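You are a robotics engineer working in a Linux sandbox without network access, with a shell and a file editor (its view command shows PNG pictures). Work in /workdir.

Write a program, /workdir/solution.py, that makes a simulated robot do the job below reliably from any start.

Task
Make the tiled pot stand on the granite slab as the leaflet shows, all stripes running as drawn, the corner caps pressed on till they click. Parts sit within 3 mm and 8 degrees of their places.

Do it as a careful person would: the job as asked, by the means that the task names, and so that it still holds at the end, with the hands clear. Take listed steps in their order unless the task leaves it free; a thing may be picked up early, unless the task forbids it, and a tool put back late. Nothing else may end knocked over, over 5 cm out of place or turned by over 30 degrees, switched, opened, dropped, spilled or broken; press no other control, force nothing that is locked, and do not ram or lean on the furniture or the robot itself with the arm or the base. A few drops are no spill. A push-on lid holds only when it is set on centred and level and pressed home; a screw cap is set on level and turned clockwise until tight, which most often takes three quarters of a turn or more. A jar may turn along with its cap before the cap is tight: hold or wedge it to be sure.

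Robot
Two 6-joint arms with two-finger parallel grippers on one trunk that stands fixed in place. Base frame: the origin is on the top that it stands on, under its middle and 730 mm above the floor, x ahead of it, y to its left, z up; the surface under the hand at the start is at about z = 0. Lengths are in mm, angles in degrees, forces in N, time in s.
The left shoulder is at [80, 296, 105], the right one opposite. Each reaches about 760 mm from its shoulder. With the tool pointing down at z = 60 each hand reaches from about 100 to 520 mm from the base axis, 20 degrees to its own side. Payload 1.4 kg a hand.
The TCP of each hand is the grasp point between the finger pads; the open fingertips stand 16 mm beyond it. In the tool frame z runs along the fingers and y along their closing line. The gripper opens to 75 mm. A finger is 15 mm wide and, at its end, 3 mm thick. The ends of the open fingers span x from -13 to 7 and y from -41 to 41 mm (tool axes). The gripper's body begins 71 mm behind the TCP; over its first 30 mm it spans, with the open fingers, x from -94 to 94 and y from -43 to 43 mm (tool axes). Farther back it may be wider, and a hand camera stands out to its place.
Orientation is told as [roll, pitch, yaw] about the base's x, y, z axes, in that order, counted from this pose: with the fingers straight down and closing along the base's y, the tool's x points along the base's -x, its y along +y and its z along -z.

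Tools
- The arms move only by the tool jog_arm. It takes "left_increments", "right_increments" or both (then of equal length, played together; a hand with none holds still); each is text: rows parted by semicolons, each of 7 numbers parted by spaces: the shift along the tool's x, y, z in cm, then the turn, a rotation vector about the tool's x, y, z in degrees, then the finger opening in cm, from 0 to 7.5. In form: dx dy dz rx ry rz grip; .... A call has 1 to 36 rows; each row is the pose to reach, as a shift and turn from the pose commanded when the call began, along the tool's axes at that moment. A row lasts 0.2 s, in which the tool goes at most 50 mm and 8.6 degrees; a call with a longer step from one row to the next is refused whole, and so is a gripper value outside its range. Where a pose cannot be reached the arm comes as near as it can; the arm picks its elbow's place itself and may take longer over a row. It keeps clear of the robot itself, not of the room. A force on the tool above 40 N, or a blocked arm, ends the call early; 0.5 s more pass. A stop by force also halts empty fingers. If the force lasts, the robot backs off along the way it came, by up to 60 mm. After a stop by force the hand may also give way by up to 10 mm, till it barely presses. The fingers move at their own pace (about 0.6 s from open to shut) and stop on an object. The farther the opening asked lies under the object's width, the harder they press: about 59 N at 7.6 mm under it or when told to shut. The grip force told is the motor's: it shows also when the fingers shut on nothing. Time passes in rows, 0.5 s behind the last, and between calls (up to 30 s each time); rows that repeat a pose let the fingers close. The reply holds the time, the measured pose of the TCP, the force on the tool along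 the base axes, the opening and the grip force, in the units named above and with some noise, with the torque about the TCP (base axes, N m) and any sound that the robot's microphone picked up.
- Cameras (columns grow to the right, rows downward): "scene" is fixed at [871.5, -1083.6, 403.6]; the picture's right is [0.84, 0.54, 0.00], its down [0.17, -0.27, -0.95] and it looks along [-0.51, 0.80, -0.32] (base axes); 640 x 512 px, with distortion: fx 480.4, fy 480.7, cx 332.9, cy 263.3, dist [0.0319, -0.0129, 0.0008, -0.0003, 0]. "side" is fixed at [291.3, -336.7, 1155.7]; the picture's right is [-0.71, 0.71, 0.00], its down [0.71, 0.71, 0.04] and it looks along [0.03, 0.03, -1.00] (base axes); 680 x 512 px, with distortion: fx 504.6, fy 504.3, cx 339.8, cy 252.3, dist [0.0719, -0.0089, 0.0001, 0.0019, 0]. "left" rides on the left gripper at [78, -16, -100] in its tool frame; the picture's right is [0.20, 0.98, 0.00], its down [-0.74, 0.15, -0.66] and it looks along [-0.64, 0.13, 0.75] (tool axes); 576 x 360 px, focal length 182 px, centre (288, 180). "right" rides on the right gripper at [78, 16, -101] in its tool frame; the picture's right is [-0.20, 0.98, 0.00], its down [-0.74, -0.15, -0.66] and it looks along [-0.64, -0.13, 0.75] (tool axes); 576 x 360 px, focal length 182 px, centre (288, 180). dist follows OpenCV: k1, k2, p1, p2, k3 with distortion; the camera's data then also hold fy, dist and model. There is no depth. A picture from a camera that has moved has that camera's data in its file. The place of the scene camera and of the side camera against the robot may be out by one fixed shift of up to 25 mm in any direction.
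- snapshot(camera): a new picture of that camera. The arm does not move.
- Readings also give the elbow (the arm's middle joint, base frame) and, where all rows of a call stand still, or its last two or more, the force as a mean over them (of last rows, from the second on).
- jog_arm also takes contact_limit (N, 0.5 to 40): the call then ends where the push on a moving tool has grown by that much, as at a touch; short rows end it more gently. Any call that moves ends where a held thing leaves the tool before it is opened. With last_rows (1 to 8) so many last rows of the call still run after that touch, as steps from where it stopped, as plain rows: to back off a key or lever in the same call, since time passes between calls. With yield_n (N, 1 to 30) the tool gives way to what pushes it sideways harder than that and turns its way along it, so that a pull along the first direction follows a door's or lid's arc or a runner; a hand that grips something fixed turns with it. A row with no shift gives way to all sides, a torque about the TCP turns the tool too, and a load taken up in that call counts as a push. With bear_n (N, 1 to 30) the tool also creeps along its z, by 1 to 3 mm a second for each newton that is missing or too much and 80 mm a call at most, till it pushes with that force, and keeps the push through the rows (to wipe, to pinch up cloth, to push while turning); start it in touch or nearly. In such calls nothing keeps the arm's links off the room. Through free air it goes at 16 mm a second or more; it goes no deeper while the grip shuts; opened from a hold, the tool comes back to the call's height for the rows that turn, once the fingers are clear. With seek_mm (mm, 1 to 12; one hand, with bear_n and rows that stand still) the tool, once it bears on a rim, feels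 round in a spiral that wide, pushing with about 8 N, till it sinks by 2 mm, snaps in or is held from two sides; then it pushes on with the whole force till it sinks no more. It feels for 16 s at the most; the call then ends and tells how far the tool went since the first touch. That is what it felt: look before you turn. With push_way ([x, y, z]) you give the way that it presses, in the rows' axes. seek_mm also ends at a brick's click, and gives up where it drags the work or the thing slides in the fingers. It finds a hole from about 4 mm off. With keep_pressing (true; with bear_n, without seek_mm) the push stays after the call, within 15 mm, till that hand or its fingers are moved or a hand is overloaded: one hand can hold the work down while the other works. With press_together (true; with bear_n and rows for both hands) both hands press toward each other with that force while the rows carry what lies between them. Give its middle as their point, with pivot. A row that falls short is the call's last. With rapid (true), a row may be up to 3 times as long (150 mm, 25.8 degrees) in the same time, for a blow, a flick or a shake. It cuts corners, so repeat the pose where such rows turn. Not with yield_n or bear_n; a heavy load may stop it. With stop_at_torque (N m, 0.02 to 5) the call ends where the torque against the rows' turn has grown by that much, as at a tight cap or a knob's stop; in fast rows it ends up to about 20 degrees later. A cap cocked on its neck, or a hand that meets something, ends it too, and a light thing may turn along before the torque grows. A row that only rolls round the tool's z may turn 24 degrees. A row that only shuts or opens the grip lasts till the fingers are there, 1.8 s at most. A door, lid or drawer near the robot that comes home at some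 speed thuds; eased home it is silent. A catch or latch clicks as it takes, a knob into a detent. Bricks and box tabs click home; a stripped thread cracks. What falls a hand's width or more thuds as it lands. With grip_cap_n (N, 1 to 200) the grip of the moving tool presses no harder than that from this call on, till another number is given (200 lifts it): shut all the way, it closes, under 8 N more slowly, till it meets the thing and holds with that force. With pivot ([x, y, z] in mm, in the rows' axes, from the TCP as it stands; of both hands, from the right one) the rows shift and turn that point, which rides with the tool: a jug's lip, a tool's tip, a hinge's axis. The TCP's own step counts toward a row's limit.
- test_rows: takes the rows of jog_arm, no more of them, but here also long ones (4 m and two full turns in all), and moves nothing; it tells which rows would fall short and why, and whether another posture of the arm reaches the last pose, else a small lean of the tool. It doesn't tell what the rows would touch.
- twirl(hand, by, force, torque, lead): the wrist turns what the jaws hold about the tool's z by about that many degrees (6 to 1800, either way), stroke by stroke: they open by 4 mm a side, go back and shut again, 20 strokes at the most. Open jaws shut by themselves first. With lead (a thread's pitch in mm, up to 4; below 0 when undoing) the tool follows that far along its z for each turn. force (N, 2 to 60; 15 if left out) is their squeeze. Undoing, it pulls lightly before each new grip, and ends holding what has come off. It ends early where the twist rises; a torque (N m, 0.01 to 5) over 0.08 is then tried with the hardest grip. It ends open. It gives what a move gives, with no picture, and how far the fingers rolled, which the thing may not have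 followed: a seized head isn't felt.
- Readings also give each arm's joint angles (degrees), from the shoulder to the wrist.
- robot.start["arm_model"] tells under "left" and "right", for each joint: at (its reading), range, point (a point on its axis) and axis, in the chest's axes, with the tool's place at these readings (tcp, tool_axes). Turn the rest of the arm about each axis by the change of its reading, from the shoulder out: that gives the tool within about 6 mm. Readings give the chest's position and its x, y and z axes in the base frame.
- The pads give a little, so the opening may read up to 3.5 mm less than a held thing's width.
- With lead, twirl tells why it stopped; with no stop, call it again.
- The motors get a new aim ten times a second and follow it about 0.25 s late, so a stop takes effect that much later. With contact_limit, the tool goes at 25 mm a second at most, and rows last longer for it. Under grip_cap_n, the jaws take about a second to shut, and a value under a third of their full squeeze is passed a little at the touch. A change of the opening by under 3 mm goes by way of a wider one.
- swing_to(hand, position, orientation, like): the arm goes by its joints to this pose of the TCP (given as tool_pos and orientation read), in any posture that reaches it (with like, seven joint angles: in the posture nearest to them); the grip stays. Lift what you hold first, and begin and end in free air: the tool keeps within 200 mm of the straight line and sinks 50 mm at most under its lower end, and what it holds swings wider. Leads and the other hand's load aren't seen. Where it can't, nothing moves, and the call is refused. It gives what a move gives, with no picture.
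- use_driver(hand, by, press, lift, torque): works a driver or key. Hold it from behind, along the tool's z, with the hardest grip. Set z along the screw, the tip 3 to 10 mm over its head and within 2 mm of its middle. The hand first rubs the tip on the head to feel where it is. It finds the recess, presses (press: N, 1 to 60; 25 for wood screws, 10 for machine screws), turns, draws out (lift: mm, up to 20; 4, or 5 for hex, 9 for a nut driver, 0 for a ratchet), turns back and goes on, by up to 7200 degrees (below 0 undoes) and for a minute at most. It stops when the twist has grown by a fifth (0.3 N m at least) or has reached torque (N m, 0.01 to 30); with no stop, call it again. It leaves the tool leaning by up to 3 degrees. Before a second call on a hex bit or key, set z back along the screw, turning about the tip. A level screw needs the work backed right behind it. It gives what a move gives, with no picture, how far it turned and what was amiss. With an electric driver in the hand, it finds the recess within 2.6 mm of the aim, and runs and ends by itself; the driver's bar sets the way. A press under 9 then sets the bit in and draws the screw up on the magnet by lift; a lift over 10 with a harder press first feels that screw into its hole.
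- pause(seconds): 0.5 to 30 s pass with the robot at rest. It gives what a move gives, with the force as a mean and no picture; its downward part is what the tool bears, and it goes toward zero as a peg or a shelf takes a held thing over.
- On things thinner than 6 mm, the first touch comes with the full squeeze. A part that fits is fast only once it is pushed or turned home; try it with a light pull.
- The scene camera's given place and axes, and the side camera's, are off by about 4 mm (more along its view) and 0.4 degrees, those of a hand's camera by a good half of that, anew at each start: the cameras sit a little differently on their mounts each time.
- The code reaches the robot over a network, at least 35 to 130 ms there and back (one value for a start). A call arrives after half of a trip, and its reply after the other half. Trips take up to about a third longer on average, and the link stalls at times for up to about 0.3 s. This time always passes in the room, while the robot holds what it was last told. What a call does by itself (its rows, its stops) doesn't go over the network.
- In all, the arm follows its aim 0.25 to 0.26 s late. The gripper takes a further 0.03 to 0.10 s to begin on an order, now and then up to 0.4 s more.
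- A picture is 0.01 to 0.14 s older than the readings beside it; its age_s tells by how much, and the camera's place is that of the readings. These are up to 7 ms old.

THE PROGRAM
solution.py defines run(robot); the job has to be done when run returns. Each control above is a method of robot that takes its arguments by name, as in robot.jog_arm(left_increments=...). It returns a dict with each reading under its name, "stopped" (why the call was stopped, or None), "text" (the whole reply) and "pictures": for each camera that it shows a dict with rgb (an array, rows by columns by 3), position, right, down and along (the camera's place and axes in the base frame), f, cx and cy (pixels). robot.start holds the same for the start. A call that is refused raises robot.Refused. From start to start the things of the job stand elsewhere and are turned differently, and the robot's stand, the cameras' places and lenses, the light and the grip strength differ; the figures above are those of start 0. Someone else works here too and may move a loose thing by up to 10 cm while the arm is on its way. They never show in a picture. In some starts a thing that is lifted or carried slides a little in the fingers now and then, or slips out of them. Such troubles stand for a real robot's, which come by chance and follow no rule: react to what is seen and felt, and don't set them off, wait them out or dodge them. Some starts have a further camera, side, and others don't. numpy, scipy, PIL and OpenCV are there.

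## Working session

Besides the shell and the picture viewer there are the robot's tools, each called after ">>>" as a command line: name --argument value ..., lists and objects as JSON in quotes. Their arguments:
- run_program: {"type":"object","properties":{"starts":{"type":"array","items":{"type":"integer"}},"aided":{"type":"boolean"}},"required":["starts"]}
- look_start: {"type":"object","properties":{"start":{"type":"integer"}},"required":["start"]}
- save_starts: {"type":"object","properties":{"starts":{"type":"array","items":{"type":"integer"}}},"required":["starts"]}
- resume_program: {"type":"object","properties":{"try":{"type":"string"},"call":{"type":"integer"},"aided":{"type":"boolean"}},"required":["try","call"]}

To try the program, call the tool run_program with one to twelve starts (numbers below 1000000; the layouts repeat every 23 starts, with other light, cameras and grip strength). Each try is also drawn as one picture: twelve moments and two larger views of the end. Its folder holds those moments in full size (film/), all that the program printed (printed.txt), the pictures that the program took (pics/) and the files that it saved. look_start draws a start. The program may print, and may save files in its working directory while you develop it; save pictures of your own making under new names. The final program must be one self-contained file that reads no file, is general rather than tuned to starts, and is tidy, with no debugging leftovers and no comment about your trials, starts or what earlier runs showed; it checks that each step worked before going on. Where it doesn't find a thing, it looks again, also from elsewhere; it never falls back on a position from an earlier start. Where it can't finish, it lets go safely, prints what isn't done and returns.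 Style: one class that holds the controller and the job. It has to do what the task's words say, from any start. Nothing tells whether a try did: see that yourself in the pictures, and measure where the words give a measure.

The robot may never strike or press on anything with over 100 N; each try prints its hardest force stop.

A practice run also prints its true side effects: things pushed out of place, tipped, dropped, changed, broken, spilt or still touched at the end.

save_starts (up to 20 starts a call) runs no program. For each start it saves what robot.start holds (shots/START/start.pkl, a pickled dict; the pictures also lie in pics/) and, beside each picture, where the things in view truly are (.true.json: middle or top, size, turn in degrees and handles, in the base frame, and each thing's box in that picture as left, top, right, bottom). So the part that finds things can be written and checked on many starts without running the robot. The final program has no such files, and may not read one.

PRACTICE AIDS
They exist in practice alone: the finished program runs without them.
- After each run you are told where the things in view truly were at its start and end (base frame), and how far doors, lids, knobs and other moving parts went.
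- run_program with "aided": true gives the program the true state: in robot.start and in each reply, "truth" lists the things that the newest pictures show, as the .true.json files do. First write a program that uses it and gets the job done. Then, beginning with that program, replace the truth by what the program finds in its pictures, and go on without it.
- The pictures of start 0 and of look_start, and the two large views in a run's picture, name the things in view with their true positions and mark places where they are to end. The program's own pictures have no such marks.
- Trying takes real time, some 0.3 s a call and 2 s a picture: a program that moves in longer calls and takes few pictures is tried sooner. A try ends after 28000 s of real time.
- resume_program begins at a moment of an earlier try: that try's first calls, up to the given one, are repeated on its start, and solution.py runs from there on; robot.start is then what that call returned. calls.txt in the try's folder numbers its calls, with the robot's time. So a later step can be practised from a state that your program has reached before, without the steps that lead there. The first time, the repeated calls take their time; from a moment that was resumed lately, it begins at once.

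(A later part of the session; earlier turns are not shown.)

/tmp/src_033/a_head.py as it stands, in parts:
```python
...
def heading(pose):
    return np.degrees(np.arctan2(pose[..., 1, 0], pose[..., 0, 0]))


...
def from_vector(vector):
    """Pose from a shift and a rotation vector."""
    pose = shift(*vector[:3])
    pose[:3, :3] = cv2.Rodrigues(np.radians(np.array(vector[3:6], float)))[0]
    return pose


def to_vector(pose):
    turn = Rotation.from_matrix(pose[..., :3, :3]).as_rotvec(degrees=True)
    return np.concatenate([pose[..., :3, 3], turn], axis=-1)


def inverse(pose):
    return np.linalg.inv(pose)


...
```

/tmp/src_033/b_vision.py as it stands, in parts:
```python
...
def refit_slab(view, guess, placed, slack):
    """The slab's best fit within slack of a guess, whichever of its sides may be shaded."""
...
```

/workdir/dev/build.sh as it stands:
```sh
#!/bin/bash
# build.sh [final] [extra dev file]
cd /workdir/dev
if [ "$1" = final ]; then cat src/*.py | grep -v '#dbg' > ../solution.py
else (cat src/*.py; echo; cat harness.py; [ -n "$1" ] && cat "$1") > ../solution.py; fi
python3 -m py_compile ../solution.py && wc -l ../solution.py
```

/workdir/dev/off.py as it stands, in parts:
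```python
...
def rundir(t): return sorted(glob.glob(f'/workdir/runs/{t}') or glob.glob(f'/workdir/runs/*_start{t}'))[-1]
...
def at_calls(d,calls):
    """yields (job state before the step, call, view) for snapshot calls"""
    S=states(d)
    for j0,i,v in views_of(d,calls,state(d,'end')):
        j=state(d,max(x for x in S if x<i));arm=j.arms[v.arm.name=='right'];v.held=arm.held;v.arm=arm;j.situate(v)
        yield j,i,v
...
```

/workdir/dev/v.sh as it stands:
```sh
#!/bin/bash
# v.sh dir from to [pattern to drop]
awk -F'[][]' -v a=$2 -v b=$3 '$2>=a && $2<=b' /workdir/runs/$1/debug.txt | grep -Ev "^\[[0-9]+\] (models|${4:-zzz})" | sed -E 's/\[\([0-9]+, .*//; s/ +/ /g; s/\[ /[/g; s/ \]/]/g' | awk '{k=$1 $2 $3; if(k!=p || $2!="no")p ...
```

>>> run_program --starts '[299]'

```text
start 299: the program ran to its end; ended at 560 s after 277 calls; force stops 0; side effects: none; picture: runs/034_start299/film.png
truly, at the start (base frame, mm): granite slab middle [354.0, -350.0, 12.0], turned -101.0 degrees; brown centre tile middle [222.0, -155.0, 6.0], turned 66.0 degrees; grey striped tile middle [328.0, 144.0, 6.0], turned -51.0 degrees; grey striped tile middle [168.0, -54.0, 6.0], turned 28.0 degrees; grey striped tile middle [53.0, -115.0, 6.0], turned -52.0 degrees; grey striped tile middle [128.0, -209.0, 6.0], turned -47.0 degrees; cream striped tile middle [410.0, -74.0, 6.0], turned -94.0 degrees; cream striped tile middle [225.0, 132.0, 6.0], turned 179.0 degrees; cream striped tile middle [349.0, 23.0, 6.0], turned 69.0 degrees; cream striped tile middle [247.0, -13.0, 6.0], turned -60.0 degrees; walnut edge strip middle [583.0, -421.0, 6.0], turned 21.0 degrees; walnut edge strip middle [588.0, -256.0, 6.0], turned -107.0 degrees; walnut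 edge strip middle [464.0, -598.0, 6.0], turned 145.0 degrees; walnut edge strip middle [781.0, -356.0, 6.0], turned -84.0 degrees; brass corner cap middle [573.0, -140.0, 6.0], turned -124.0 degrees; brass corner cap middle [473.0, -176.0, 6.0], turned -168.0 degrees
truly, at the end (base frame, mm): granite slab middle [354.0, -350.0, 12.0], turned -101.0 degrees; brown centre tile middle [222.0, -155.0, 6.0], turned 66.0 degrees; grey striped tile middle [328.0, 144.0, 6.0], turned -51.0 degrees; grey striped tile middle [168.0, -54.0, 6.0], turned 28.0 degrees; grey striped tile middle [53.0, -115.0, 6.0], turned -52.0 degrees; grey striped tile middle [128.0, -209.0, 6.0], turned -47.0 degrees; cream striped tile middle [410.0, -74.0, 6.0], turned -94.0 degrees; cream striped tile middle [225.0, 132.0, 6.0], turned 179.0 degrees; cream striped tile middle [349.0, 23.0, 6.0], turned 69.0 degrees; cream striped tile middle [247.0, -13.0, 6.0], turned -60.0 degrees; walnut edge strip middle [583.0, -421.0, 6.0], turned 21.0 degrees; walnut edge strip middle [588.0, -256.0, 6.0], turned -107.0 degrees; walnut edge strip middle [464.0, -598.0, 6.0], turned 145.0 degrees; walnut edge strip middle [781.0, -356.0, 6.0], turned -84.0 degrees; brass corner cap middle [453.0, -512.0, 6.0], turned 71.0 degrees; brass corner cap middle [284.0, -244.0, 22.0], turned -70.0 degrees
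^^^^^^^^^^^^^^^^^
  File "solution.py", line 2183, in release
    self.rise(arm)
    ~~~~~~~~~^^^^^
  File "solution.py", line 1363, in rise
    self.play(arm, np.vstack([arm.q, path[:3], path[4:-1:4], path[-1:]]))
    ~~~~~~~~~^^^^^^^^^^^^^^^^^^^^^^^^^^^^^^^^^^^^^^^^^^^^^^^^^^^^^^^^^^^^
  File "solution.py", line 1247, in play
    reply = self.read(self.robot.jog_arm(**{arm.name + "_increments": text}, **options))
                      ~~~~~~~~~~~~~~~~~~^^^^^^^^^^^^^^^^^^^^^^^^^^^^^^^^^^^^^^^^^^^^^^^
  File "solution.py", line 2604, in f
    if r.get('clock', 0) > LIMIT: raise DevLimit('dev limit')
                                  ^^^^^^^^^^^^^^^^^^^^^^^^^^^
<run_path>.DevLimit: dev limit
```

```bash
cd /workdir/dev; ./build.sh final; ./v.sh 034_start299 72 240 'descend|held|\] slab|hole'
```

```text
2524 ../solution.py
[73] part cap [-2.65 -0.33 0.81 -0.13 0.02 0.] z 0.15 0.96 1.00
[75] part cap [0.38 -0.61 0.45 -0.1 0.01 0.] z 0.60 0.98 1.00
[75] pick miss [-1.61 -1.09 -0.58] [0.4 -0.6 0.2]
[76] closed 18.00
[79] slab [-0.32 0.38 0.26 -0.09 0.17 -0.13] 406 0.99 
[79] MISS cap 6 [-1.27 0.11 31.61 -1.07 -0.4 0.69] [1.7 0.1 0.1]
[81] slab [1.55 0.08 -0.42 0.09 -0. 0.38] 365 0.99 
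[81] MISS cap 2 [1.48 0.71 12.84 -0.51 -0.16 -0.63] [-1.3 -0.3 0.2]
[83] slab [-0.61 0.26 -0.21 0.01 -0.03 -0.05] 328 0.98 
[83] MISS cap 2 [-0.19 -0.52 0.71 0.01 0.1 0.1] [0.5 -0.5 6.9]
[84] opened 25.40 [-2.17 -2.16 0.83]
[86] slab [0.26 0.54 0.59 0.11 0.04 -0.1] 384 0.98 
[86] JUDGE cap [0.45 -0.39 1.67 -1.25 -1.45 -0.] 0.94 1.00 True 
[88] slab [0.67 -0.25 0.54 0.04 0.05 0.03] 468 0.99 
[90] heard snap 1
[90] BEAR 10 [0.8 0.1 14.6] [-0.01 1.43 1.42 -2.33 -0.1 -0.] [-0.03 0.13 -1.55] 0.21
[91] pressed [-0.1 -0.6 6.3] [-0.21 0.53 1.41] [0.46 0.34 -1.41] (0, 0, 0)
[92] choose cap right [468.07 -176.34] tilt 0.00 3.11
[94] part cap [2.23 2.44 3.33 0.17 0.04 -0.] z 3.17 0.94 1.00
[96] part cap [-0.18 -0.03 -1.25 0.01 0.03 0.] z 1.92 0.86 1.00
[96] pick miss [-0.9 0.17 3.11] [-0.3 0.1 -0.5]
[98] part cap [0.06 -0.72 -1.91 0.07 0.05 0.] z 0.01 0.88 1.00
[98] pick miss [-0.7 0.16 0.18] [0.3 -0.6 0.6]
[99] closed 17.60
[102] slab [-1.15 -0.76 0.92 -0.15 -0.1 0.22] 369 0.99 
[102] MISS cap 6 [1.1 1.62 30.82 1.07 0. -1.01] [0.8 0.1 -0.7]
[104] slab [-0.07 0.62 -0.32 0.05 0.1 -0.07] 359 0.98 
[104] MISS cap 2 [-0.19 0.43 11.7 0.49 0.22 0.21] [-0.2 0.4 0.]
[105] heard snap 2
[106] slab [-0.28 -0.08 -0.16 -0. -0.01 -0.02] 340 0.97 
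[106] MISS cap 2 [-0.15 0.03 -0.56 0.22 -0.47 -0.24] [1.5 -0.9 6.3]
[107] opened 25.60 [-0.17 1.63 1.]
[109] slab [-1.24 0.8 1.06 0.05 -0.09 -0.22] 371 0.98 
[109] JUDGE cap [-0.17 0.81 -0.1 7.25 1.95 -0.01] 0.94 1.00 True 
[109] choose cap right [490.86 -234.97] tilt 12.00 3.75
[111] part cap [-0. -2.19 -1.17 -0.07 0.15 0.] z -1.25 0.98 1.00
[113] part cap [0.3 2.58 -0.71 -0.04 -0.05 -0.] z -1.96 1.00 1.00
[113] pick miss [-0.52 -3.22 2.47] [-0.4 0. 0.8]
[115] part cap [-0.37 -0.22 0.01 -0. 0.14 0.] z -1.95 1.00 1.00
[115] pick miss [1.33 1.19 0.06] [0.1 0.5 0.9]
[116] closed 17.80
[119] slab [0.73 -1.51 0.66 0.24 0.07 -0.17] 150 1.00 
[119] MISS cap 6 [-3.37 -0.04 29.24 -0.33 1.66 1.05] [2. -0.8 0.6]
[121] slab [-1.03 0.65 -0.25 0.37 0.16 0.2] 101 0.73 
[121] slab sought None
[121] MISS cap 2 [0.11 -0.11 11.24 0.69 0.22 -0.1] [-0.7 -0.1 1.]
[123] slab [1.62 -0.2 -0.61 -0.26 -0.12 -0.08] 133 0.99 
[123] MISS cap 2 [1.06 -0.04 0.01 0.5 -0.57 -0.09] [0.8 0.5 1.6]
[124] opened 25.60 [0.42 0.09 0.83]
[126] slab [0.47 -0.53 0.86 0.21 0.13 0.02] 135 0.97 
[126] JUDGE cap [0.34 -0.38 0.77 -1.28 -1.02 -0.] 0.96 1.00 True 
[128] slab [-0.65 0.43 0.33 0.13 -0.15 -0.1] 347 0.99 
[130] heard snap 3
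[130] BEAR 10 [-0.4 -0.8 13.2] [-0.02 2.71 1.82 -0.06 2.1 -0.] [-0.66 -0.58 -3.07] 0.20
[131] pressed [-0.9 -1.3 6.7] [1.15 -0.13 0.84] [0.49 1.04 -0.84] (0, 0, 0)
[132] choose cap right [571.84 -137.17] tilt 22.00 5.47
[135] part cap [1.09 0.02 0.29 -0.06 0.07 -0.] z -0.82 0.98 1.00
[138] part cap [0.99 -0.1 0.06 0.01 -0.05 -0.] z -0.76 1.00 1.00
[138] pick miss [-2.47 0.04 -0.16] [3.8 0.6 1.6]
[139] closed 17.60
[144] slab [-0.97 0.15 1.05 0.14 -0.04 -0.04] 165 1.00 
[144] MISS cap 6 [-3.92 1.38 26.38 -0.49 1.07 0.69] [2.6 0.6 -0.5]
[146] slab [0.86 1.69 1.79 1.12 -0.29 0.6] 124 0.75 
[146] slab sought (array([-230.29, -415.76, 12.22, 8.11, -2.16, -37.82]), np.int64(385), np.float64(0.8671171171171171), 
[146] MISS cap 2 [-495.11 -221.56 -68.34 0.88 -8.2 37.76] [-0.8 -0.5 0.1]
[146] spot [450. -510.]
[158] from above [-1.5 1.25] [18.5 19.] 0.98
[159] opened 25.90 [0.02 -0.25 0.48]
[161] choose cap right [407.32 -460.42] tilt 0.00 51.60
[163] part cap [0.49 3.17 -2.52 0.02 -0.04 0.] z 0.62 0.22 0.00
[163] near [(array([428.72, -448.11]), False, 0.46)]
[165] part cap [-4.81 -4.82 8.05 -0.13 0. 0.] z 10.71 0.88 1.00
[165] pick miss [5.11 2.38 6.16] [2.1 0.2 11.8]
[167] part cap [0.15 0.24 -10.56 0.14 -0.07 -0.] z 0.15 0.50 0.96
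[167] pick miss [-2.15 -3.37 17.08] [1.8 0.1 9.]
[169] part cap [-0.11 0.23 -0.77 -0.03 0.04 0.] z -0.62 0.52 0.92
[169] pick miss [-1.93 -3.17 17.19] [1.2 0.4 13.7]
[171] part cap [-0.33 -0.49 0.55 0.05 -0.03 -0.] z -0.07 0.46 0.96
[171] pick miss [0.68 -0.6 16.64] [1.8 1.2 13.4]
[171] choose cap right [423.22 -452.51] tilt 0.00 51.68
[174] part cap [-2.72 -5.06 2.09 -0.04 0.01 0.] z 2.02 0.56 1.00
[176] part cap [-0.03 1.17 -2.85 -0.02 0.02 0.] z -0.84 0.42 1.00
[176] pick miss [-0.33 -1.73 11.5] [0.6 -1.5 9.6]
[178] part cap [0.67 0.68 0.83 0.03 -0. -0.] z -0.01 0.46 1.00
[178] pick miss [-0.38 -1.94 10.36] [0. -2.1 11.6]
[180] part cap [-0.24 -0.37 -0.15 -0.02 -0.01 0.] z -0.15 0.38 1.00
[180] pick miss [-0.15 0.14 10.67] [1.1 -1.8 11.]
[182] part cap [0.2 0.13 0.24 -0.01 -0.02 0.] z 0.09 0.40 1.00
[182] pick miss [-0.31 -0.37 10.34] [1.2 -1.9 11.]
[182] choose cap right [420.8 -455.77] tilt 0.00 51.72
[185] part cap [1.74 -0.79 9.02 0.05 0.21 0.] z 9.11 0.78 1.00
[187] part cap [-0.19 0.41 -8.9 -0.05 -0.09 -0.] z 0.21 0.46 1.00
[187] pick miss [-0.33 -1.33 11.09] [0.8 -2.4 4.1]
[189] part cap [0.12 -0.14 -0.81 0.04 0.02 0.] z -0.59 0.58 1.00
[189] pick miss [0.8 -1.37 11.06] [1.3 -2.5 10.9]
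[191] part cap [0.37 -0.09 -0.74 -0.02 -0.04 -0.] z -1.33 0.48 1.00
[191] pick miss [-0.07 -1.2 11.68] [1.3 -2.5 11.9]
[193] part cap [-0.36 0.76 1.29 -0. 0.05 -0.] z -0.04 0.50 1.00
[193] pick miss [0.34 -2.7 10.57] [1.2 -2.6 10.6]
[193] choose cap right [422.46 -455.74] tilt 0.00 51.74
[193] shove cap right [422.46 -455.74] [34.45 16.04 0.] 0.00 [-19.92 -11.5 2.5]
[196] part cap [-1.88 2.31 0.03 0.02 -0.09 -0.] z -0.01 0.55 0.78
[198] pressed [-6.5 -2.7 5.9] [-3.76 -5.19 -12.59] [6.17 1.75 12.59] [34.45 16.04 0.]
[201] part cap [-0.32 -8.17 -0.4 0.02 -0.02 0.] z -0.40 0.16 0.00
[201] near [(array([423.58, -449.31]), False, 0.825)]
[201] choose cap right [423.58 -449.31] tilt 0.00 51.72
[203] part cap [2.75 -5.97 5.4 0.09 0.03 0.] z 6.76 0.94 1.00
[205] part cap [-1.27 1.58 -7.15 -0.06 -0.06 -0.] z -0.39 0.46 0.62
[205] near [(array([430.23, -453.29]), False, 0.46)]
[205] pick miss [-3.11 -3.52 7.32] [1.8 -0.8 5.2]
[207] part cap [-6.03 -0.34 7.13 -0.1 0.19 0.] z 11.23 0.92 1.00
[207] pick miss [7.11 0.8 -0.38] [2.4 -0.4 10.4]
[209] part cap [-0.3 -0.12 -10.21 0.03 -0.1 -0.] z 1.03 0.50 0.66
[209] near [(array([430.4 , -452.26]), False, 0.6)]
[209] pick miss [-7.86 -1.82 13.36] [0.2 0. 7.7]
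[211] part cap [-6.32 -1.5 8.03 -0.13 0.17 0.] z 11.57 0.90 1.00
[211] pick miss [7.9 2.03 -0.4] [1.8 -1.9 8.1]
[211] choose cap right [424.11 -453.9] tilt 0.00 51.68
[214] part cap [-0.43 4.49 -4.21 0.06 -0.13 -0.] z 7.35 0.80 1.00
[216] part cap [-1.36 -2.02 4.49 -0.01 0.04 0.] z 11.84 0.96 1.00
[216] pick miss [2.81 -0.35 0.17] [1.3 0.3 4.3]
[217] heard pop 2
[217] closed 17.60
[218] spot [510. -510.]
[225] opened 25.60 [1.71 -1.23 3.71]
[227] choose cap right [447.98 -512.18] tilt 0.00 51.98
[230] part cap [0.96 1.23 1.45 0.18 0.01 -0.] z 2.74 0.84 1.00
[233] part cap [1.04 2.55 -1.89 -0.06 -0.04 0.] z 0.86 1.00 1.00
[233] pick miss [-0.89 -3.39 1.67] [-0.5 -0.2 0.6]
[235] part cap [-0.33 -0.05 -0.63 0.01 0.07 -0.] z 0.23 0.94 1.00
[235] pick miss [-0.09 2.15 -2.14] [-0.5 0.2 0.2]
[237] part cap [0.33 0.31 0.66 -0.07 -0.08 0.] z 0.88 0.92 1.00
[237] pick miss [-0.69 -0.14 -0.43] [-1. 1.5 -0.1]
[238] closed 17.30
[240] spot [450. -510.]
```

```bash
cd /workdir/dev; python3 shw.py 034_start299:119,121,144,146; sed -n 1,335p src/b_vision.py
```

```text
def hand_mask(mount, opening):
    """1 where the camera sees past its own gripper."""
    mask = np.zeros(PICTURE, np.uint8)
    mask[3:-3, 3:-3] = 1
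    fingers = project(carry(inverse(mount), finger_corners(opening)))
    for finger in fingers:
        for section in range(len(FINGER) - 1):
            fill_hull(mask, finger[section:section + 2].reshape(-1, 2), 0)
    body = [(x, y, z) for x in (-92, 12) for y in (-45, 45) for z in (-62, -100)]
    fill_hull(mask, project(carry(inverse(mount), np.array(body, float))), 0)
    return cv2.erode(mask, np.ones((5, 5), np.uint8))


def finger_edges(opening):
    """The fingers' outline as their own camera sees it, in the tool frame."""
    edges = []
    for sign, finger in zip((1, -1), finger_corners(opening)):
        for start, end, dark in ((finger[0, 3], finger[1, 3], (0, -sign, 0)),
                                 (finger[1, 3], finger[2, 3], (0, -sign, 0)),
                                 (finger[0, 2], finger[0, 3], (0, 0, -1)),
                                 (finger[0, 2], finger[0, 0], (0, sign, 0)),
                                 (finger[0, 0], finger[1, 0], (0, sign, 0))):
            trim = 0.2 * (end - start)
            edges.append(straight_edge(start + trim, end - trim, dark, spacing=2))
    return np.vstack(edges)


def quarters(eye):
    """The four quarter turns, each with the eye as it is seen from the turned frame."""
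    return [(turn, turn[:3, :3].T @ eye) for turn in spin(2, np.arange(4) * 90.0)]


def slab_edges(eye, shaded=(False, False), ribs=True):
    """The slab's rim and the sides of its ribs as they show to an eye in its frame.

    Of a side that faces the eye it is the foot that shows, but the top if that side is shaded.
    """
    edges = []
    for (turn, (_, ahead, above)), dark in zip(quarters(eye), 2 * shaded):
        y, z = ((SLAB_HALF, SLAB_BOTTOM + BEVEL / 2) if ahead > SLAB_HALF and not dark
                else (SLAB_HALF - BEVEL, SLAB_TOP))
        lines = [straight_edge((-94, y, z), (94, y, z), (0, 1, 0), LIGHT, 5)]
        for rib, cell in itertools.product((-1.5, -0.5, 0.5, 1.5), (-1, 0, 1)) if ribs else ():
            slant = (rib * PITCH - ahead) / (above - SLAB_TOP)
            y, z = np.add((rib * PITCH, SLAB_TOP), max(RIB, key=lambda at: at[0] + slant * at[1]))
            lines.append(straight_edge((cell * PITCH - 18, y, z), (cell * PITCH + 18, y, z),
                                       (0, -1, 0), LIGHT, 6))
        edges.append(moved_edges(turn, np.vstack(lines)))
    return np.vstack(edges)


def part_edges(kind, eye, foot=False, inlaid=False):
    """A part's outline and stripes as they show to an eye in its frame.

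    On the table its foot shows too; inlaid, a tile is brighter than the joints round it.
    """
    if kind == "cap":
        radius, toward = HALF[kind][0], np.arctan2(eye[1], eye[0])
        half = np.linspace(-1.35, 1.35, 14)
        sides = [straight_edge(radius * way + (0, 0, 2), radius * way + (0, 0, THICKNESS - 2),
                               way, BRASS, 2)
                 for way in np.outer((1, -1), (-np.sin(toward), np.cos(toward), 0))]
        return np.vstack([round_edge((0, 0, THICKNESS), radius, toward + np.pi + half, 1, BRASS),
                          round_edge((0, 0, THICKNESS), radius + BEVEL, toward + half, 1, ANY),
                          round_edge((0, 0, 0), radius, toward + half, 1, BRASS), *sides])
    edges, bands, top = [], BANDS.get(kind, ()), THICKNESS - BEVEL / 2
    for index, (turn, (_, ahead, _)) in enumerate(quarters(eye)):
        along, out = HALF[kind][::-1] if index % 2 else HALF[kind]
        side = (ahead - out) * THICKNESS * FOCUS / length(eye) ** 2       # its breadth in pixels
        heights = ((top, not 0 < side < 2.5), (FOOT_AT.get(kind, 0), foot and side > 0))
        lines = [straight_edge((2 - along, out, z), (along - 2, out, z), (0, 1, 0),
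                               LIGHT if inlaid and bands else ANY, 1.5 if along < 10 else 4)
                 for z, shows in heights if shows]
        for (limit, inner), (_, outer) in zip(bands, bands[1:]):
            if abs(inner - outer) > 0.25 and (kind == "centre" or index % 2 == 0):
                half = (limit if kind == "centre" else along) - 2
                lines.append(straight_edge((-half, limit, THICKNESS), (half, limit, THICKNESS),
                                           (0, np.sign(inner - outer), 0), LIGHT, 4))
        if kind == "strip" and index % 2 == 0:
            angles = np.arange(18) * np.pi / 9
            lines.append(round_edge((DOWEL, 0, top), HOLE_RADIUS, angles, -1, ANY))
        edges += [moved_edges(turn, line) for line in lines]
    return np.vstack(edges)


def unhidden(eye, edges, parts):
    """Which edge samples none of these parts hides or crowds."""
    seen = np.ones(len(edges), bool)
    for part in parts:
        seen &= ~hidden(eye, edges[:, :3], part.pose, half_size(part.kind) + 1)
    return seen


def below(view, height):
    """The frame of a level plane, with its origin under the camera."""
    return shift(*view.camera[:2, 3], height)


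def top_view(view, plane, scale, span):
    """The picture laid out on a frame's xy plane, span round its origin, and where it is valid."""
    steps = np.arange(-span, span, scale)
    x, y = np.meshgrid(steps, steps)
    pixels = project(carry(inverse(view.camera) @ plane, np.stack([x, y, 0 * x], axis=-1)))
    return sample(view.image, pixels), sample(view.clear, pixels) > 0.99


def best_matches(image, patterns, floor, spacing, most):
    """Peaks of the correlation with any (pattern, mask), as (score, column, row, index).

    A little grain is added, lest blank areas match everything.
    """
    size = len(patterns[0][0])
    image = image + 0.01 * np.random.default_rng(0).standard_normal(image.shape, np.float32)
    scores = np.nan_to_num([cv2.matchTemplate(image, pattern, cv2.TM_CCOEFF_NORMED, mask=mask)
                            for pattern, mask in patterns], posinf=0, neginf=0)
    score = scores.max(axis=0)
    peaks = (score >= cv2.dilate(score, np.ones((spacing, spacing), np.uint8))) & (score > floor)
    found = [(score[row, column], column + size / 2 - 0.5, row + size / 2 - 0.5,
              scores[:, row, column].argmax()) for row, column in zip(*np.nonzero(peaks))]
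    return sorted(found, reverse=True)[:most]


def turned_grid(half, scale, yaw):
    """x and y, in a turned frame, of the pixels of a square pattern."""
    steps = np.arange(-half, half + 0.01, scale, dtype=np.float32)
    x, y = np.meshgrid(steps, steps)
    cosine, sine = np.float32(np.cos(np.radians(yaw))), np.float32(np.sin(np.radians(yaw)))
    return x * cosine + y * sine, y * cosine - x * sine


def fit_slab(view, guess, placed, spread, reaches, shaded=(False, False)):
    """Refines the slab's pose by its own edges and those of the parts placed on it.

    The fit is sound if the edges meet the picture's in both directions, at the rim and inside.
    """
    eye = (inverse(guess) @ view.camera)[:3, 3]
    groups, blockers = [(None, slab_edges(eye, shaded))], list(placed)
    for part in placed:
        if part.kind != "cap":
            own = part_edges(part.kind, carry(inverse(part.pose), eye[None])[0], inlaid=True)
            groups.append((part, moved_edges(part.pose, own)))
    if view.held is not None:
        blockers.append(Record(kind=view.held.kind,
                               pose=inverse(guess) @ view.tool @ view.held.pose))
    edges = np.vstack([own[unhidden(eye, own, [part for part in blockers if part is not owner])]
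                       for owner, own in groups])
    fit = fit_pose(view, inverse(view.camera) @ guess, edges, spread, reaches)
    fit.sound = fit.count > 50
    if fit.sound:
        group = 2 * (np.abs(fit.edges[:, :2]).max(axis=1) > SLAB_HALF - 1) + (
            np.abs(fit.edges[:, 3]) > 0.7)
        fit.groups = [(int(np.sum(group == k)), round(float(fit.met[group == k].mean()), 2)) for k in range(4) if np.any(group == k)]  #dbg
        fit.sound = all(fit.met[group == k].mean() > 0.5
                        for k in range(4) if np.sum(group == k) > 9)
    return fit


def refit_slab(view, guess, placed, slack):
    """The slab's best fit within slack of a guess, whichever of its sides may be shaded."""
    spread, reaches = (slack, slack, 1 + slack / 3, 0.4, 0.4, slack / 3), (slack + 1, 3, 2, 1.5)
    fit = fit_slab(view, guess, placed, spread, reaches)
    for shaded in ((True, True), (True, False), (False, True)):
        if fit.share < 0.94 or not fit.sound:
            other = fit_slab(view, guess, placed, spread, reaches, shaded)
            fit = other if other.count > 1.04 * fit.count else fit
    return fit


def slab_guesses(view, placed, yaws):
    """Yields rough poses of the slab: where a picture shows its dark grid, or a bright square."""
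    scale, span = 5.0, 620
    top, valid = top_view(view, below(view, SLAB_TOP), scale, span)
    grey = top.mean(axis=2)
    grey[~valid] = np.median(grey[valid])
    closed = cv2.morphologyEx(grey, cv2.MORPH_CLOSE, np.ones((5, 5), np.uint8))
    lines = cv2.GaussianBlur(np.minimum(1 - grey / (closed + 1), 0.3) * valid, (0, 0), 0.8)
    grids, squares = [], []
    for yaw in yaws:
        x, y = np.abs(turned_grid(100, scale, yaw))
        beside = np.minimum(*np.abs(np.abs(np.array([x, y]) - PITCH) - PITCH / 2))
        beside = np.maximum(beside, np.maximum(x, y) - 1.5 * PITCH)
        grids.append((np.float32(np.exp(-(beside / 8) ** 2)), None))
        x, y = turned_grid(150, scale, yaw)
        points = np.stack([x, y, 0 * x + SLAB_TOP + 1], axis=-1)
        bright = np.maximum(np.abs(x), np.abs(y)) < SLAB_HALF
        for part in placed:
            if part.kind == "strip":
                bright &= box_distance(points, part.pose, half_size("strip")) > 0
        squares.append((np.float32(bright), None))
    matches = best_matches(lines, grids, 0.3, 9, 3) + best_matches(grey / 50, squares, 0.4, 15, 3)
    for _, column, row, index in matches:
        yield below(view, 0) @ flat(scale * column - span, scale * row - span, yaws[index])


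def find_slab(view, placed=(), yaws=np.arange(0, 90, 7.5), least=120):
    """Finds the slab anywhere in a picture, from a rough place of the camera."""
    fits, spread = [], (30, 30, 25, 4, 4, 10)
    for guess in slab_guesses(view, placed, yaws):
        pose = inverse(view.camera) @ guess
        rim = fit_pose(view, pose, slab_edges(inverse(pose)[:3, 3], ribs=False), spread,
                       (14, 10, 6, 4))
        fits += [fit_slab(view, start, placed, spread, (8, 6, 4, 3, 2, 1.5))
                 for start in (guess, view.camera @ rim.pose)]
    fits = [fit for fit in fits if fit.count > least and fit.share > (0.65 if placed else 0.8)
            and lean(view.camera @ fit.pose) < 10]
    return max(fits, key=lambda fit: fit.count, default=None)


def find_leaflet(views, slab, least):
    """The leaflet's frame, from its bright foot of known width on the dark table."""
    scale, yaws = 5.0, np.arange(-70, 70.1, 2.0)
    x, y = np.meshgrid(np.arange(0, 1100, scale), np.arange(-850, 850, scale))
    ground = np.stack([x, y, 0 * x], axis=-1)
    weight = np.full(x.shape, 1e-3)
    total = 0.5 * weight
    for view in views:
        seen = carry(inverse(view.camera), ground)
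        pixels = project(seen)
        near = (sample(view.clear, pixels) > 0.99) * (300 / length(seen)) ** 4
        shade = sample(view.image, pixels).mean(axis=2) / view.table
        total += near * np.clip(2 * (shade - 1.25), 0, 1)
        weight += near
    bright = np.float32(total / weight)
    bright[box_distance(ground, slab, np.full(3, SLAB_HALF + 10)) <= 0] = 0
    scores = []
    for yaw in yaws:
        depth, side = turned_grid(340, scale, yaw)
        side = np.abs(side) - LEAFLET_HALF
        areas = ((1, (side < 0) & (depth > 0) & (depth < 35)),
                 (-1, (side < 60) & (depth < 0) & (depth > -35)),
                 (-0.4, (side > 0) & (side < 40) & (depth > 0) & (depth < 25)),
                 (-0.6, (side > 20) & (side < 100) & (depth > 0) & (depth < 120)))
        kernel = sum(sign * area / area.sum() for sign, area in areas)
        scores.append(cv2.filter2D(bright, -1, np.float32(kernel)))
    far = np.maximum(length(ground - slab[:3, 3]) - 350, 0)
    scores = (np.array(scores) - far / 1500) * (x > 250)
    index, row, column = np.unravel_index(scores.argmax(), scores.shape)
    debug("leaflet", x[row, column], y[row, column], yaws[index], float(scores.max()), float((scores * (np.hypot(x - x[row, column], y - y[row, column]) > 150)).max()))  #dbg
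    return flat(x[row, column], y[row, column], yaws[index]) if scores.max() > least else None


@lru_cache(None)
def appearance(kind, yaw, scale, blur):
    """A part on the table as seen from above, with each pixel's distance outside it."""
    half = np.ceil((1.2 * max(HALF[kind]) + 7) / scale) * scale
    x, y = np.abs(turned_grid(half, scale / 2, yaw))
    out = (np.hypot(x, y) - HALF[kind][0] if kind == "cap"
           else np.maximum(x - HALF[kind][0], y - HALF[kind][1]))
    image = np.float32(out < 0)
    if kind in BANDS:
        limits, shades = np.transpose(BANDS[kind] + ((np.inf, TABLE_SHADE),))
        across = np.where((out > 0) | (kind == "centre"), np.maximum(x, y), y)
        image = np.float32(shades[np.searchsorted(limits, across)])
    return cv2.GaussianBlur(image, (0, 0), 2 * blur / scale)[::2, ::2].copy(), out[::2, ::2]


def stand_out(view, kind, colours):
    """The colour feature in which a kind of part differs most from the table."""
    red, green, blue = np.moveaxis(colours / view.tint / view.table, -1, 0)
    if kind == "cap":
        return np.float32(np.clip((red + green) / 2 - 1.4 * blue, 0, 0.6))
    if kind in ("strip", "upright"):
        return np.float32(np.clip((red - green) / (red + green + 0.3) - 0.01, 0, 0.11))
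    return np.float32(np.minimum((red + green + blue) / 3, 5))


def resemblance(view, kind, pose, strict=False):
    """How well the picture shows a part of this kind at a pose in the camera's frame, 0 to 1.

    A strict judgement wants nearly all of the part in view, and in its usual colour.
    """
    whole = 0.85 if strict else 0.2
    blur = round(max(1, 1.1 * length(pose[:3, 3]) / FOCUS))
    pattern, out = appearance(kind, 0, 1.5, blur)
    steps = 1.5 * (np.arange(len(out)) - len(out) // 2)
    x, y = np.meshgrid(steps, steps)
    upper, lower = (project(carry(pose, np.stack([x, y, 0 * x + z], axis=-1)))
                    for z in (THICKNESS, FOOT_AT.get(kind, 0)))
    colours, clear = sample(view.image, upper), sample(view.clear, upper) > 0.99
    inside, ring = clear & (out < -2), clear & (out > 3) & (out < 9)
    if inside.sum() < whole * np.sum(out < -2) or not ring.any():
        return 0.0
    value = stand_out(view, kind, colours)
    red, green, blue = colours[inside].mean(axis=0) / view.tint / view.table
    view.colour = (float((red - blue) / (red + blue)), float(green))  #dbg
    low, high, dark, bright = COLOURS.get(kind, COLOURS["strip"])
    if strict and not (low < (red - blue) / (red + blue + 1e-6) < high and dark < green < bright):
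        return 0.0
    if kind in BANDS:
        shading = np.linalg.qr(np.c_[x[inside], y[inside], np.ones(inside.sum())])[0]
        seen, drawn = (one[inside] - shading @ (one[inside] @ shading) for one in (value, pattern))
        return seen @ drawn / (length(seen) * length(drawn) + 1e-9)
    limit = max(np.median(value[inside]) / 2, 0.2 if kind == "cap" else 0.015)
    beside = np.minimum(value, stand_out(view, kind, sample(view.image, lower))) < limit
    ends = [beside[ring & (sign * x > HALF[kind][0])] for sign in (1, -1)]
    unseen = 0.6 if strict else 0.8
    free = min(np.mean(zone) if len(zone) else unseen for zone in [beside[ring]] + ends)
    return np.mean(value[inside] > limit) * min(1, 0.3 + free)


def match_holes(view, pose, slack):
    """A strip's pose in the camera's frame, moved so that its holes meet the picture's; or None."""
    along = np.arange(-86.0, 87)
    lines = np.stack(np.broadcast_arrays(along[:, None], (0, 6, -6), THICKNESS), axis=-1)
    pixels = project(carry(pose, lines))
    middle, *sides = np.moveaxis(sample(view.image, pixels), 1, 0)
    contrast = np.min([length(middle - side) / (length(side) + 5) for side in sides], axis=0)
    contrast *= (sample(view.clear, pixels) > 0.99).all(axis=1)
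    contrast = np.minimum(contrast, 0.4)
    plain, holes = np.convolve(contrast, np.ones(7) / 7, "same"), {}
    for place in (DOWEL, -DOWEL):
        stretch = plain * (np.abs(along - place) < slack)
        if stretch.max() > 0.14:
            near = np.abs(along - along[stretch.argmax()]) < 7
            holes[place] = np.average(along, weights=contrast ** 2 * near)
    if not holes:
        return None
    top = pose @ shift(x=np.mean([seen - place for place, seen in holes.items()]), z=THICKNESS)
    if len(holes) == 2:
        top[:3, 3] *= 2 * DOWEL / (holes[DOWEL] - holes[-DOWEL])
    return top @ shift(z=-THICKNESS)


def is_plain(view, pose):
    """Whether a view shows no hole in the upper face of a strip at this pose."""
    lines = np.array([[(x, y, THICKNESS) for y in (-1, 1)] for x in range(-72, 73, 2)])
    pixels = project(carry(inverse(view.camera) @ pose, lines))
    colours, clear = sample(view.image, pixels), sample(view.clear, pixels) > 0.99
    steps = length(colours[3:] - colours[:-3]) / (length(colours[3:] + colours[:-3]) / 2 + 5)
    return (steps * clear[3:] * clear[:-3]).max() < 0.3


def fit_part(view, kind, guess, spread, reaches=(5, 3, 2, 1.5), others=(), strict=False,
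```

View /workdir/dev/a.png

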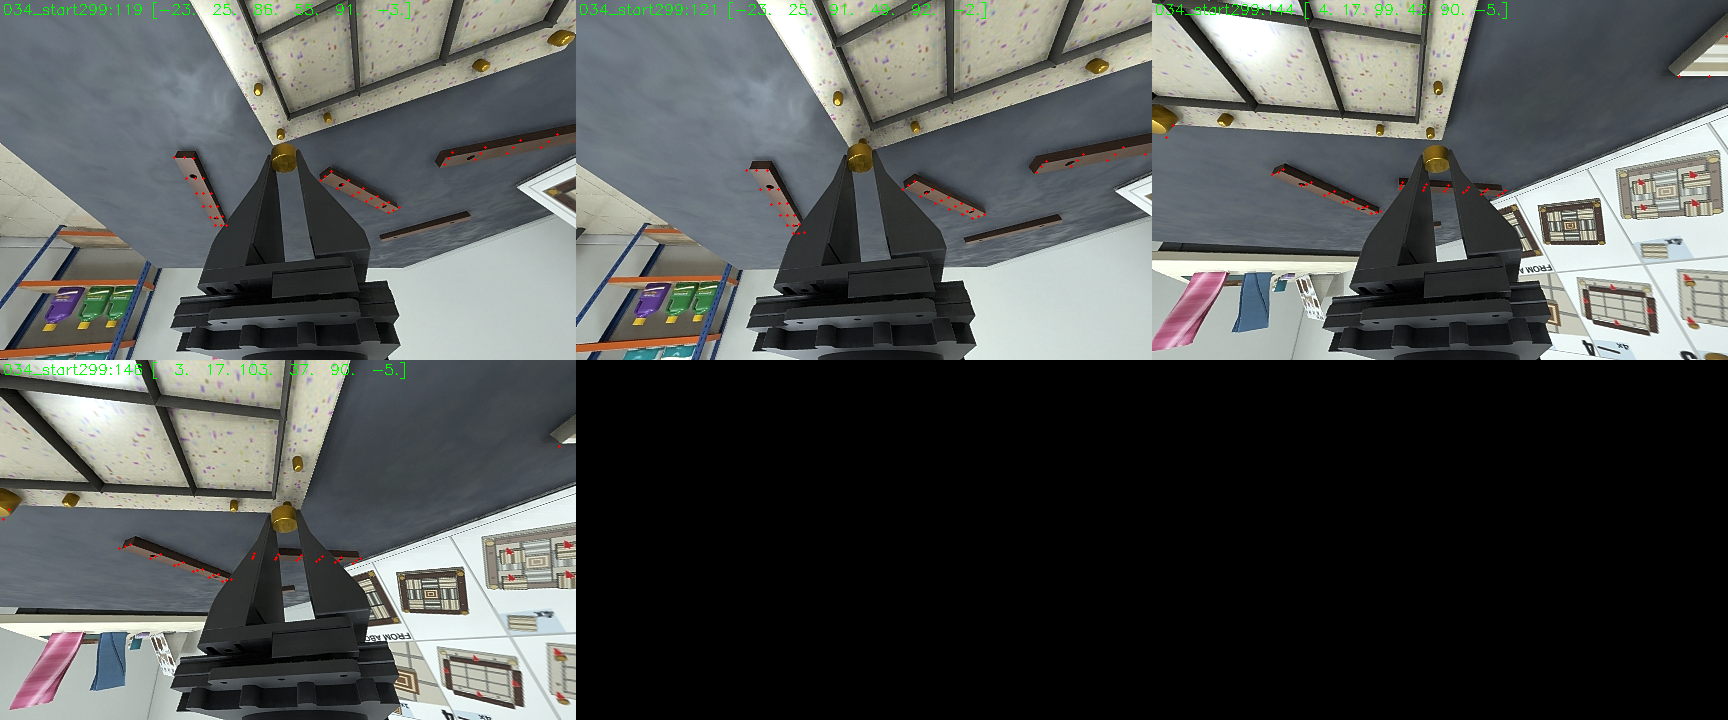

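```bash
cd /workdir/dev; grep -h "slab sought (" ../runs/0[23]*/debug.txt | sed -E 's/ +/ /g' | cut -c1-130 | awk 'NR%3==0' | head -20; grep -n "FULL_REACH\|PATIENCE\|PROPPED" src/a_head.py; python3 - <<'E'
from off import *
import off; off.debug=lambda *a:0
d=rundir('034_start299')
for j,i,v in at_calls(d,[121,146]):
    if i==146: print('false at',(j.slab@from_vector(np.array([-230.29,-415.76,12.22,8.11,-2.16,-37.82])))[:3,3],'leaflet',j.leaflet[:3,3],heading(j.leaflet))
    for s in (2,6):
        f=refit_slab(v,j.slab,j.placed,s);print(i,s,f.count,f.share,f.sound,f.groups,to_vector(inverse(j.slab)@v.camera@f.pose))
E
```

```text
[511] slab sought (array([ 1.08, 1.35, 0.39, -0.06, 0.31, 0.19]), np.int64(1349), np.float64(0.8845901639344262), [(692, 0.87), (7
[178] slab sought (array([ 0.63, 0.22, 0.42, 0.06, -0.23, 0.05]), np.int64(333), np.float64(0.943342776203966), [(141, 0.98), (122
[443] slab sought (array([ 2.86, 0.72, -0.25, 0.22, -0.27, -0.25]), np.int64(1349), np.float64(0.9029451137884873), [(670, 0.91), 
[693] slab sought (array([ 0.77, 0.68, -0.21, -0.12, -0.02, -0.15]), np.int64(628), np.float64(0.8997134670487106), [(301, 0.93), 
[202] slab sought (array([-3.4 , -1.87, 0.26, -0.16, -0.78, -0.49]), np.int64(119), np.float64(0.8880597014925373), [(20, 1.0), (3
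[211] slab sought (array([-0.05, 0.38, -0.36, -0.05, -0.25, 0.05]), np.int64(536), np.float64(0.8361934477379095), [(271, 0.85), (
[280] slab sought (array([ 1.78, -2.22, -0.37, -0.06, 0.06, -0.37]), np.int64(254), np.float64(0.9769230769230769), [(94, 0.96), (
[326] slab sought (array([-5.03, 2.71, -5.35, 2.08, -1.72, -0.57]), np.int64(90), np.float64(0.7142857142857143), [(30, 0.3), (15,
[413] slab sought (array([ 0.07, -0.58, -0.02, -0.09, 0.18, 0.01]), np.int64(400), np.float64(0.8421052631578947), [(214, 0.91), (
[317] slab sought (array([-0.64, -0.17, 0.28, 0.37, -0.11, 0.11]), np.int64(462), np.float64(0.829443447037702), [(310, 0.83), (23
[85] slab sought (array([-3.42, 2.78, -5.92, 0.99, -0.87, -0.4 ]), np.int64(123), np.float64(0.7987012987012987), [(42, 0.33), (23
[71] slab sought (array([-4.07, -0.88, 0.91, -0.33, -0.6 , -0.27]), np.int64(194), np.float64(0.9556650246305419), [(52, 0.94), (5
[296] slab sought (array([ 0.27, 0.18, 0.01, -0.01, -0. , -0.02]), np.int64(417), np.float64(0.8323353293413174), [(201, 0.83), (3
[377] slab sought (array([ 0.63, 0.3 , -0.95, 0.07, -0.05, 0.13]), np.int64(318), np.float64(0.7429906542056075), [(195, 0.81), (1
[88] slab sought (array([-5.7 , 8.35, -1.17, 0.04, -0.49, 0.11]), np.int64(148), np.float64(0.8757396449704142), [(64, 1.0), (42, 
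[159] slab sought (array([ 0.49, 0.54, 0.51, -0.02, 0.02, 0.16]), np.int64(320), np.float64(0.9815950920245399), [(122, 1.0), (136
[248] slab sought (array([ 1.74, 2. , 0.87, 0.06, -0.09, 0.05]), np.int64(506), np.float64(0.8576271186440678), [(265, 0.88), (270
[109] slab sought (array([ 1.17, 1.69, -0.64, 0.08, 0.12, 0.18]), np.int64(357), np.float64(0.8341121495327103), [(164, 0.93), (15
[235] slab sought (array([ 1.4 , -1.47, 0.11, -0.07, -0.05, -0.19]), np.int64(398), np.float64(0.8291666666666667), [(219, 0.91), 
[309] slab sought (array([ 0.4 , 0.31, -0.7 , 0.02, -0.11, -0.07]), np.int64(307), np.float64(0.7974025974025974), [(161, 0.91), (
23:PROPPED = 3.5                                   # least height of a part that leans on another
62:EASY_REACH, FULL_REACH = 490.0, 830.0           # from a shoulder to a part
64:PATIENCE = 40                                   # steps without a part put in its place
121 2 101 0.7266187050359713 False [(39, 0.49), (51, 1.0), (18, 0.0), (31, 1.0)] [-0.3  -0.89  0.25  0.5   0.18  0.07]
121 6 134 0.9925925925925926 True [(37, 0.97), (49, 1.0), (18, 1.0), (31, 1.0)] [ 2.49 -0.92 -0.    0.3   0.1   0.14]
false at [ 710.59 -660.57   12.22] leaflet [570. -95.   0.] 44.0
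146 2 166 1.0 True [(48, 1.0), (70, 1.0), (17, 1.0), (31, 1.0)] [ 0.98  0.42  0.12  0.09 -0.04  0.29]
146 6 166 1.0 True [(48, 1.0), (70, 1.0), (17, 1.0), (31, 1.0)] [ 0.98  0.42  0.12  0.09 -0.05  0.29]
```

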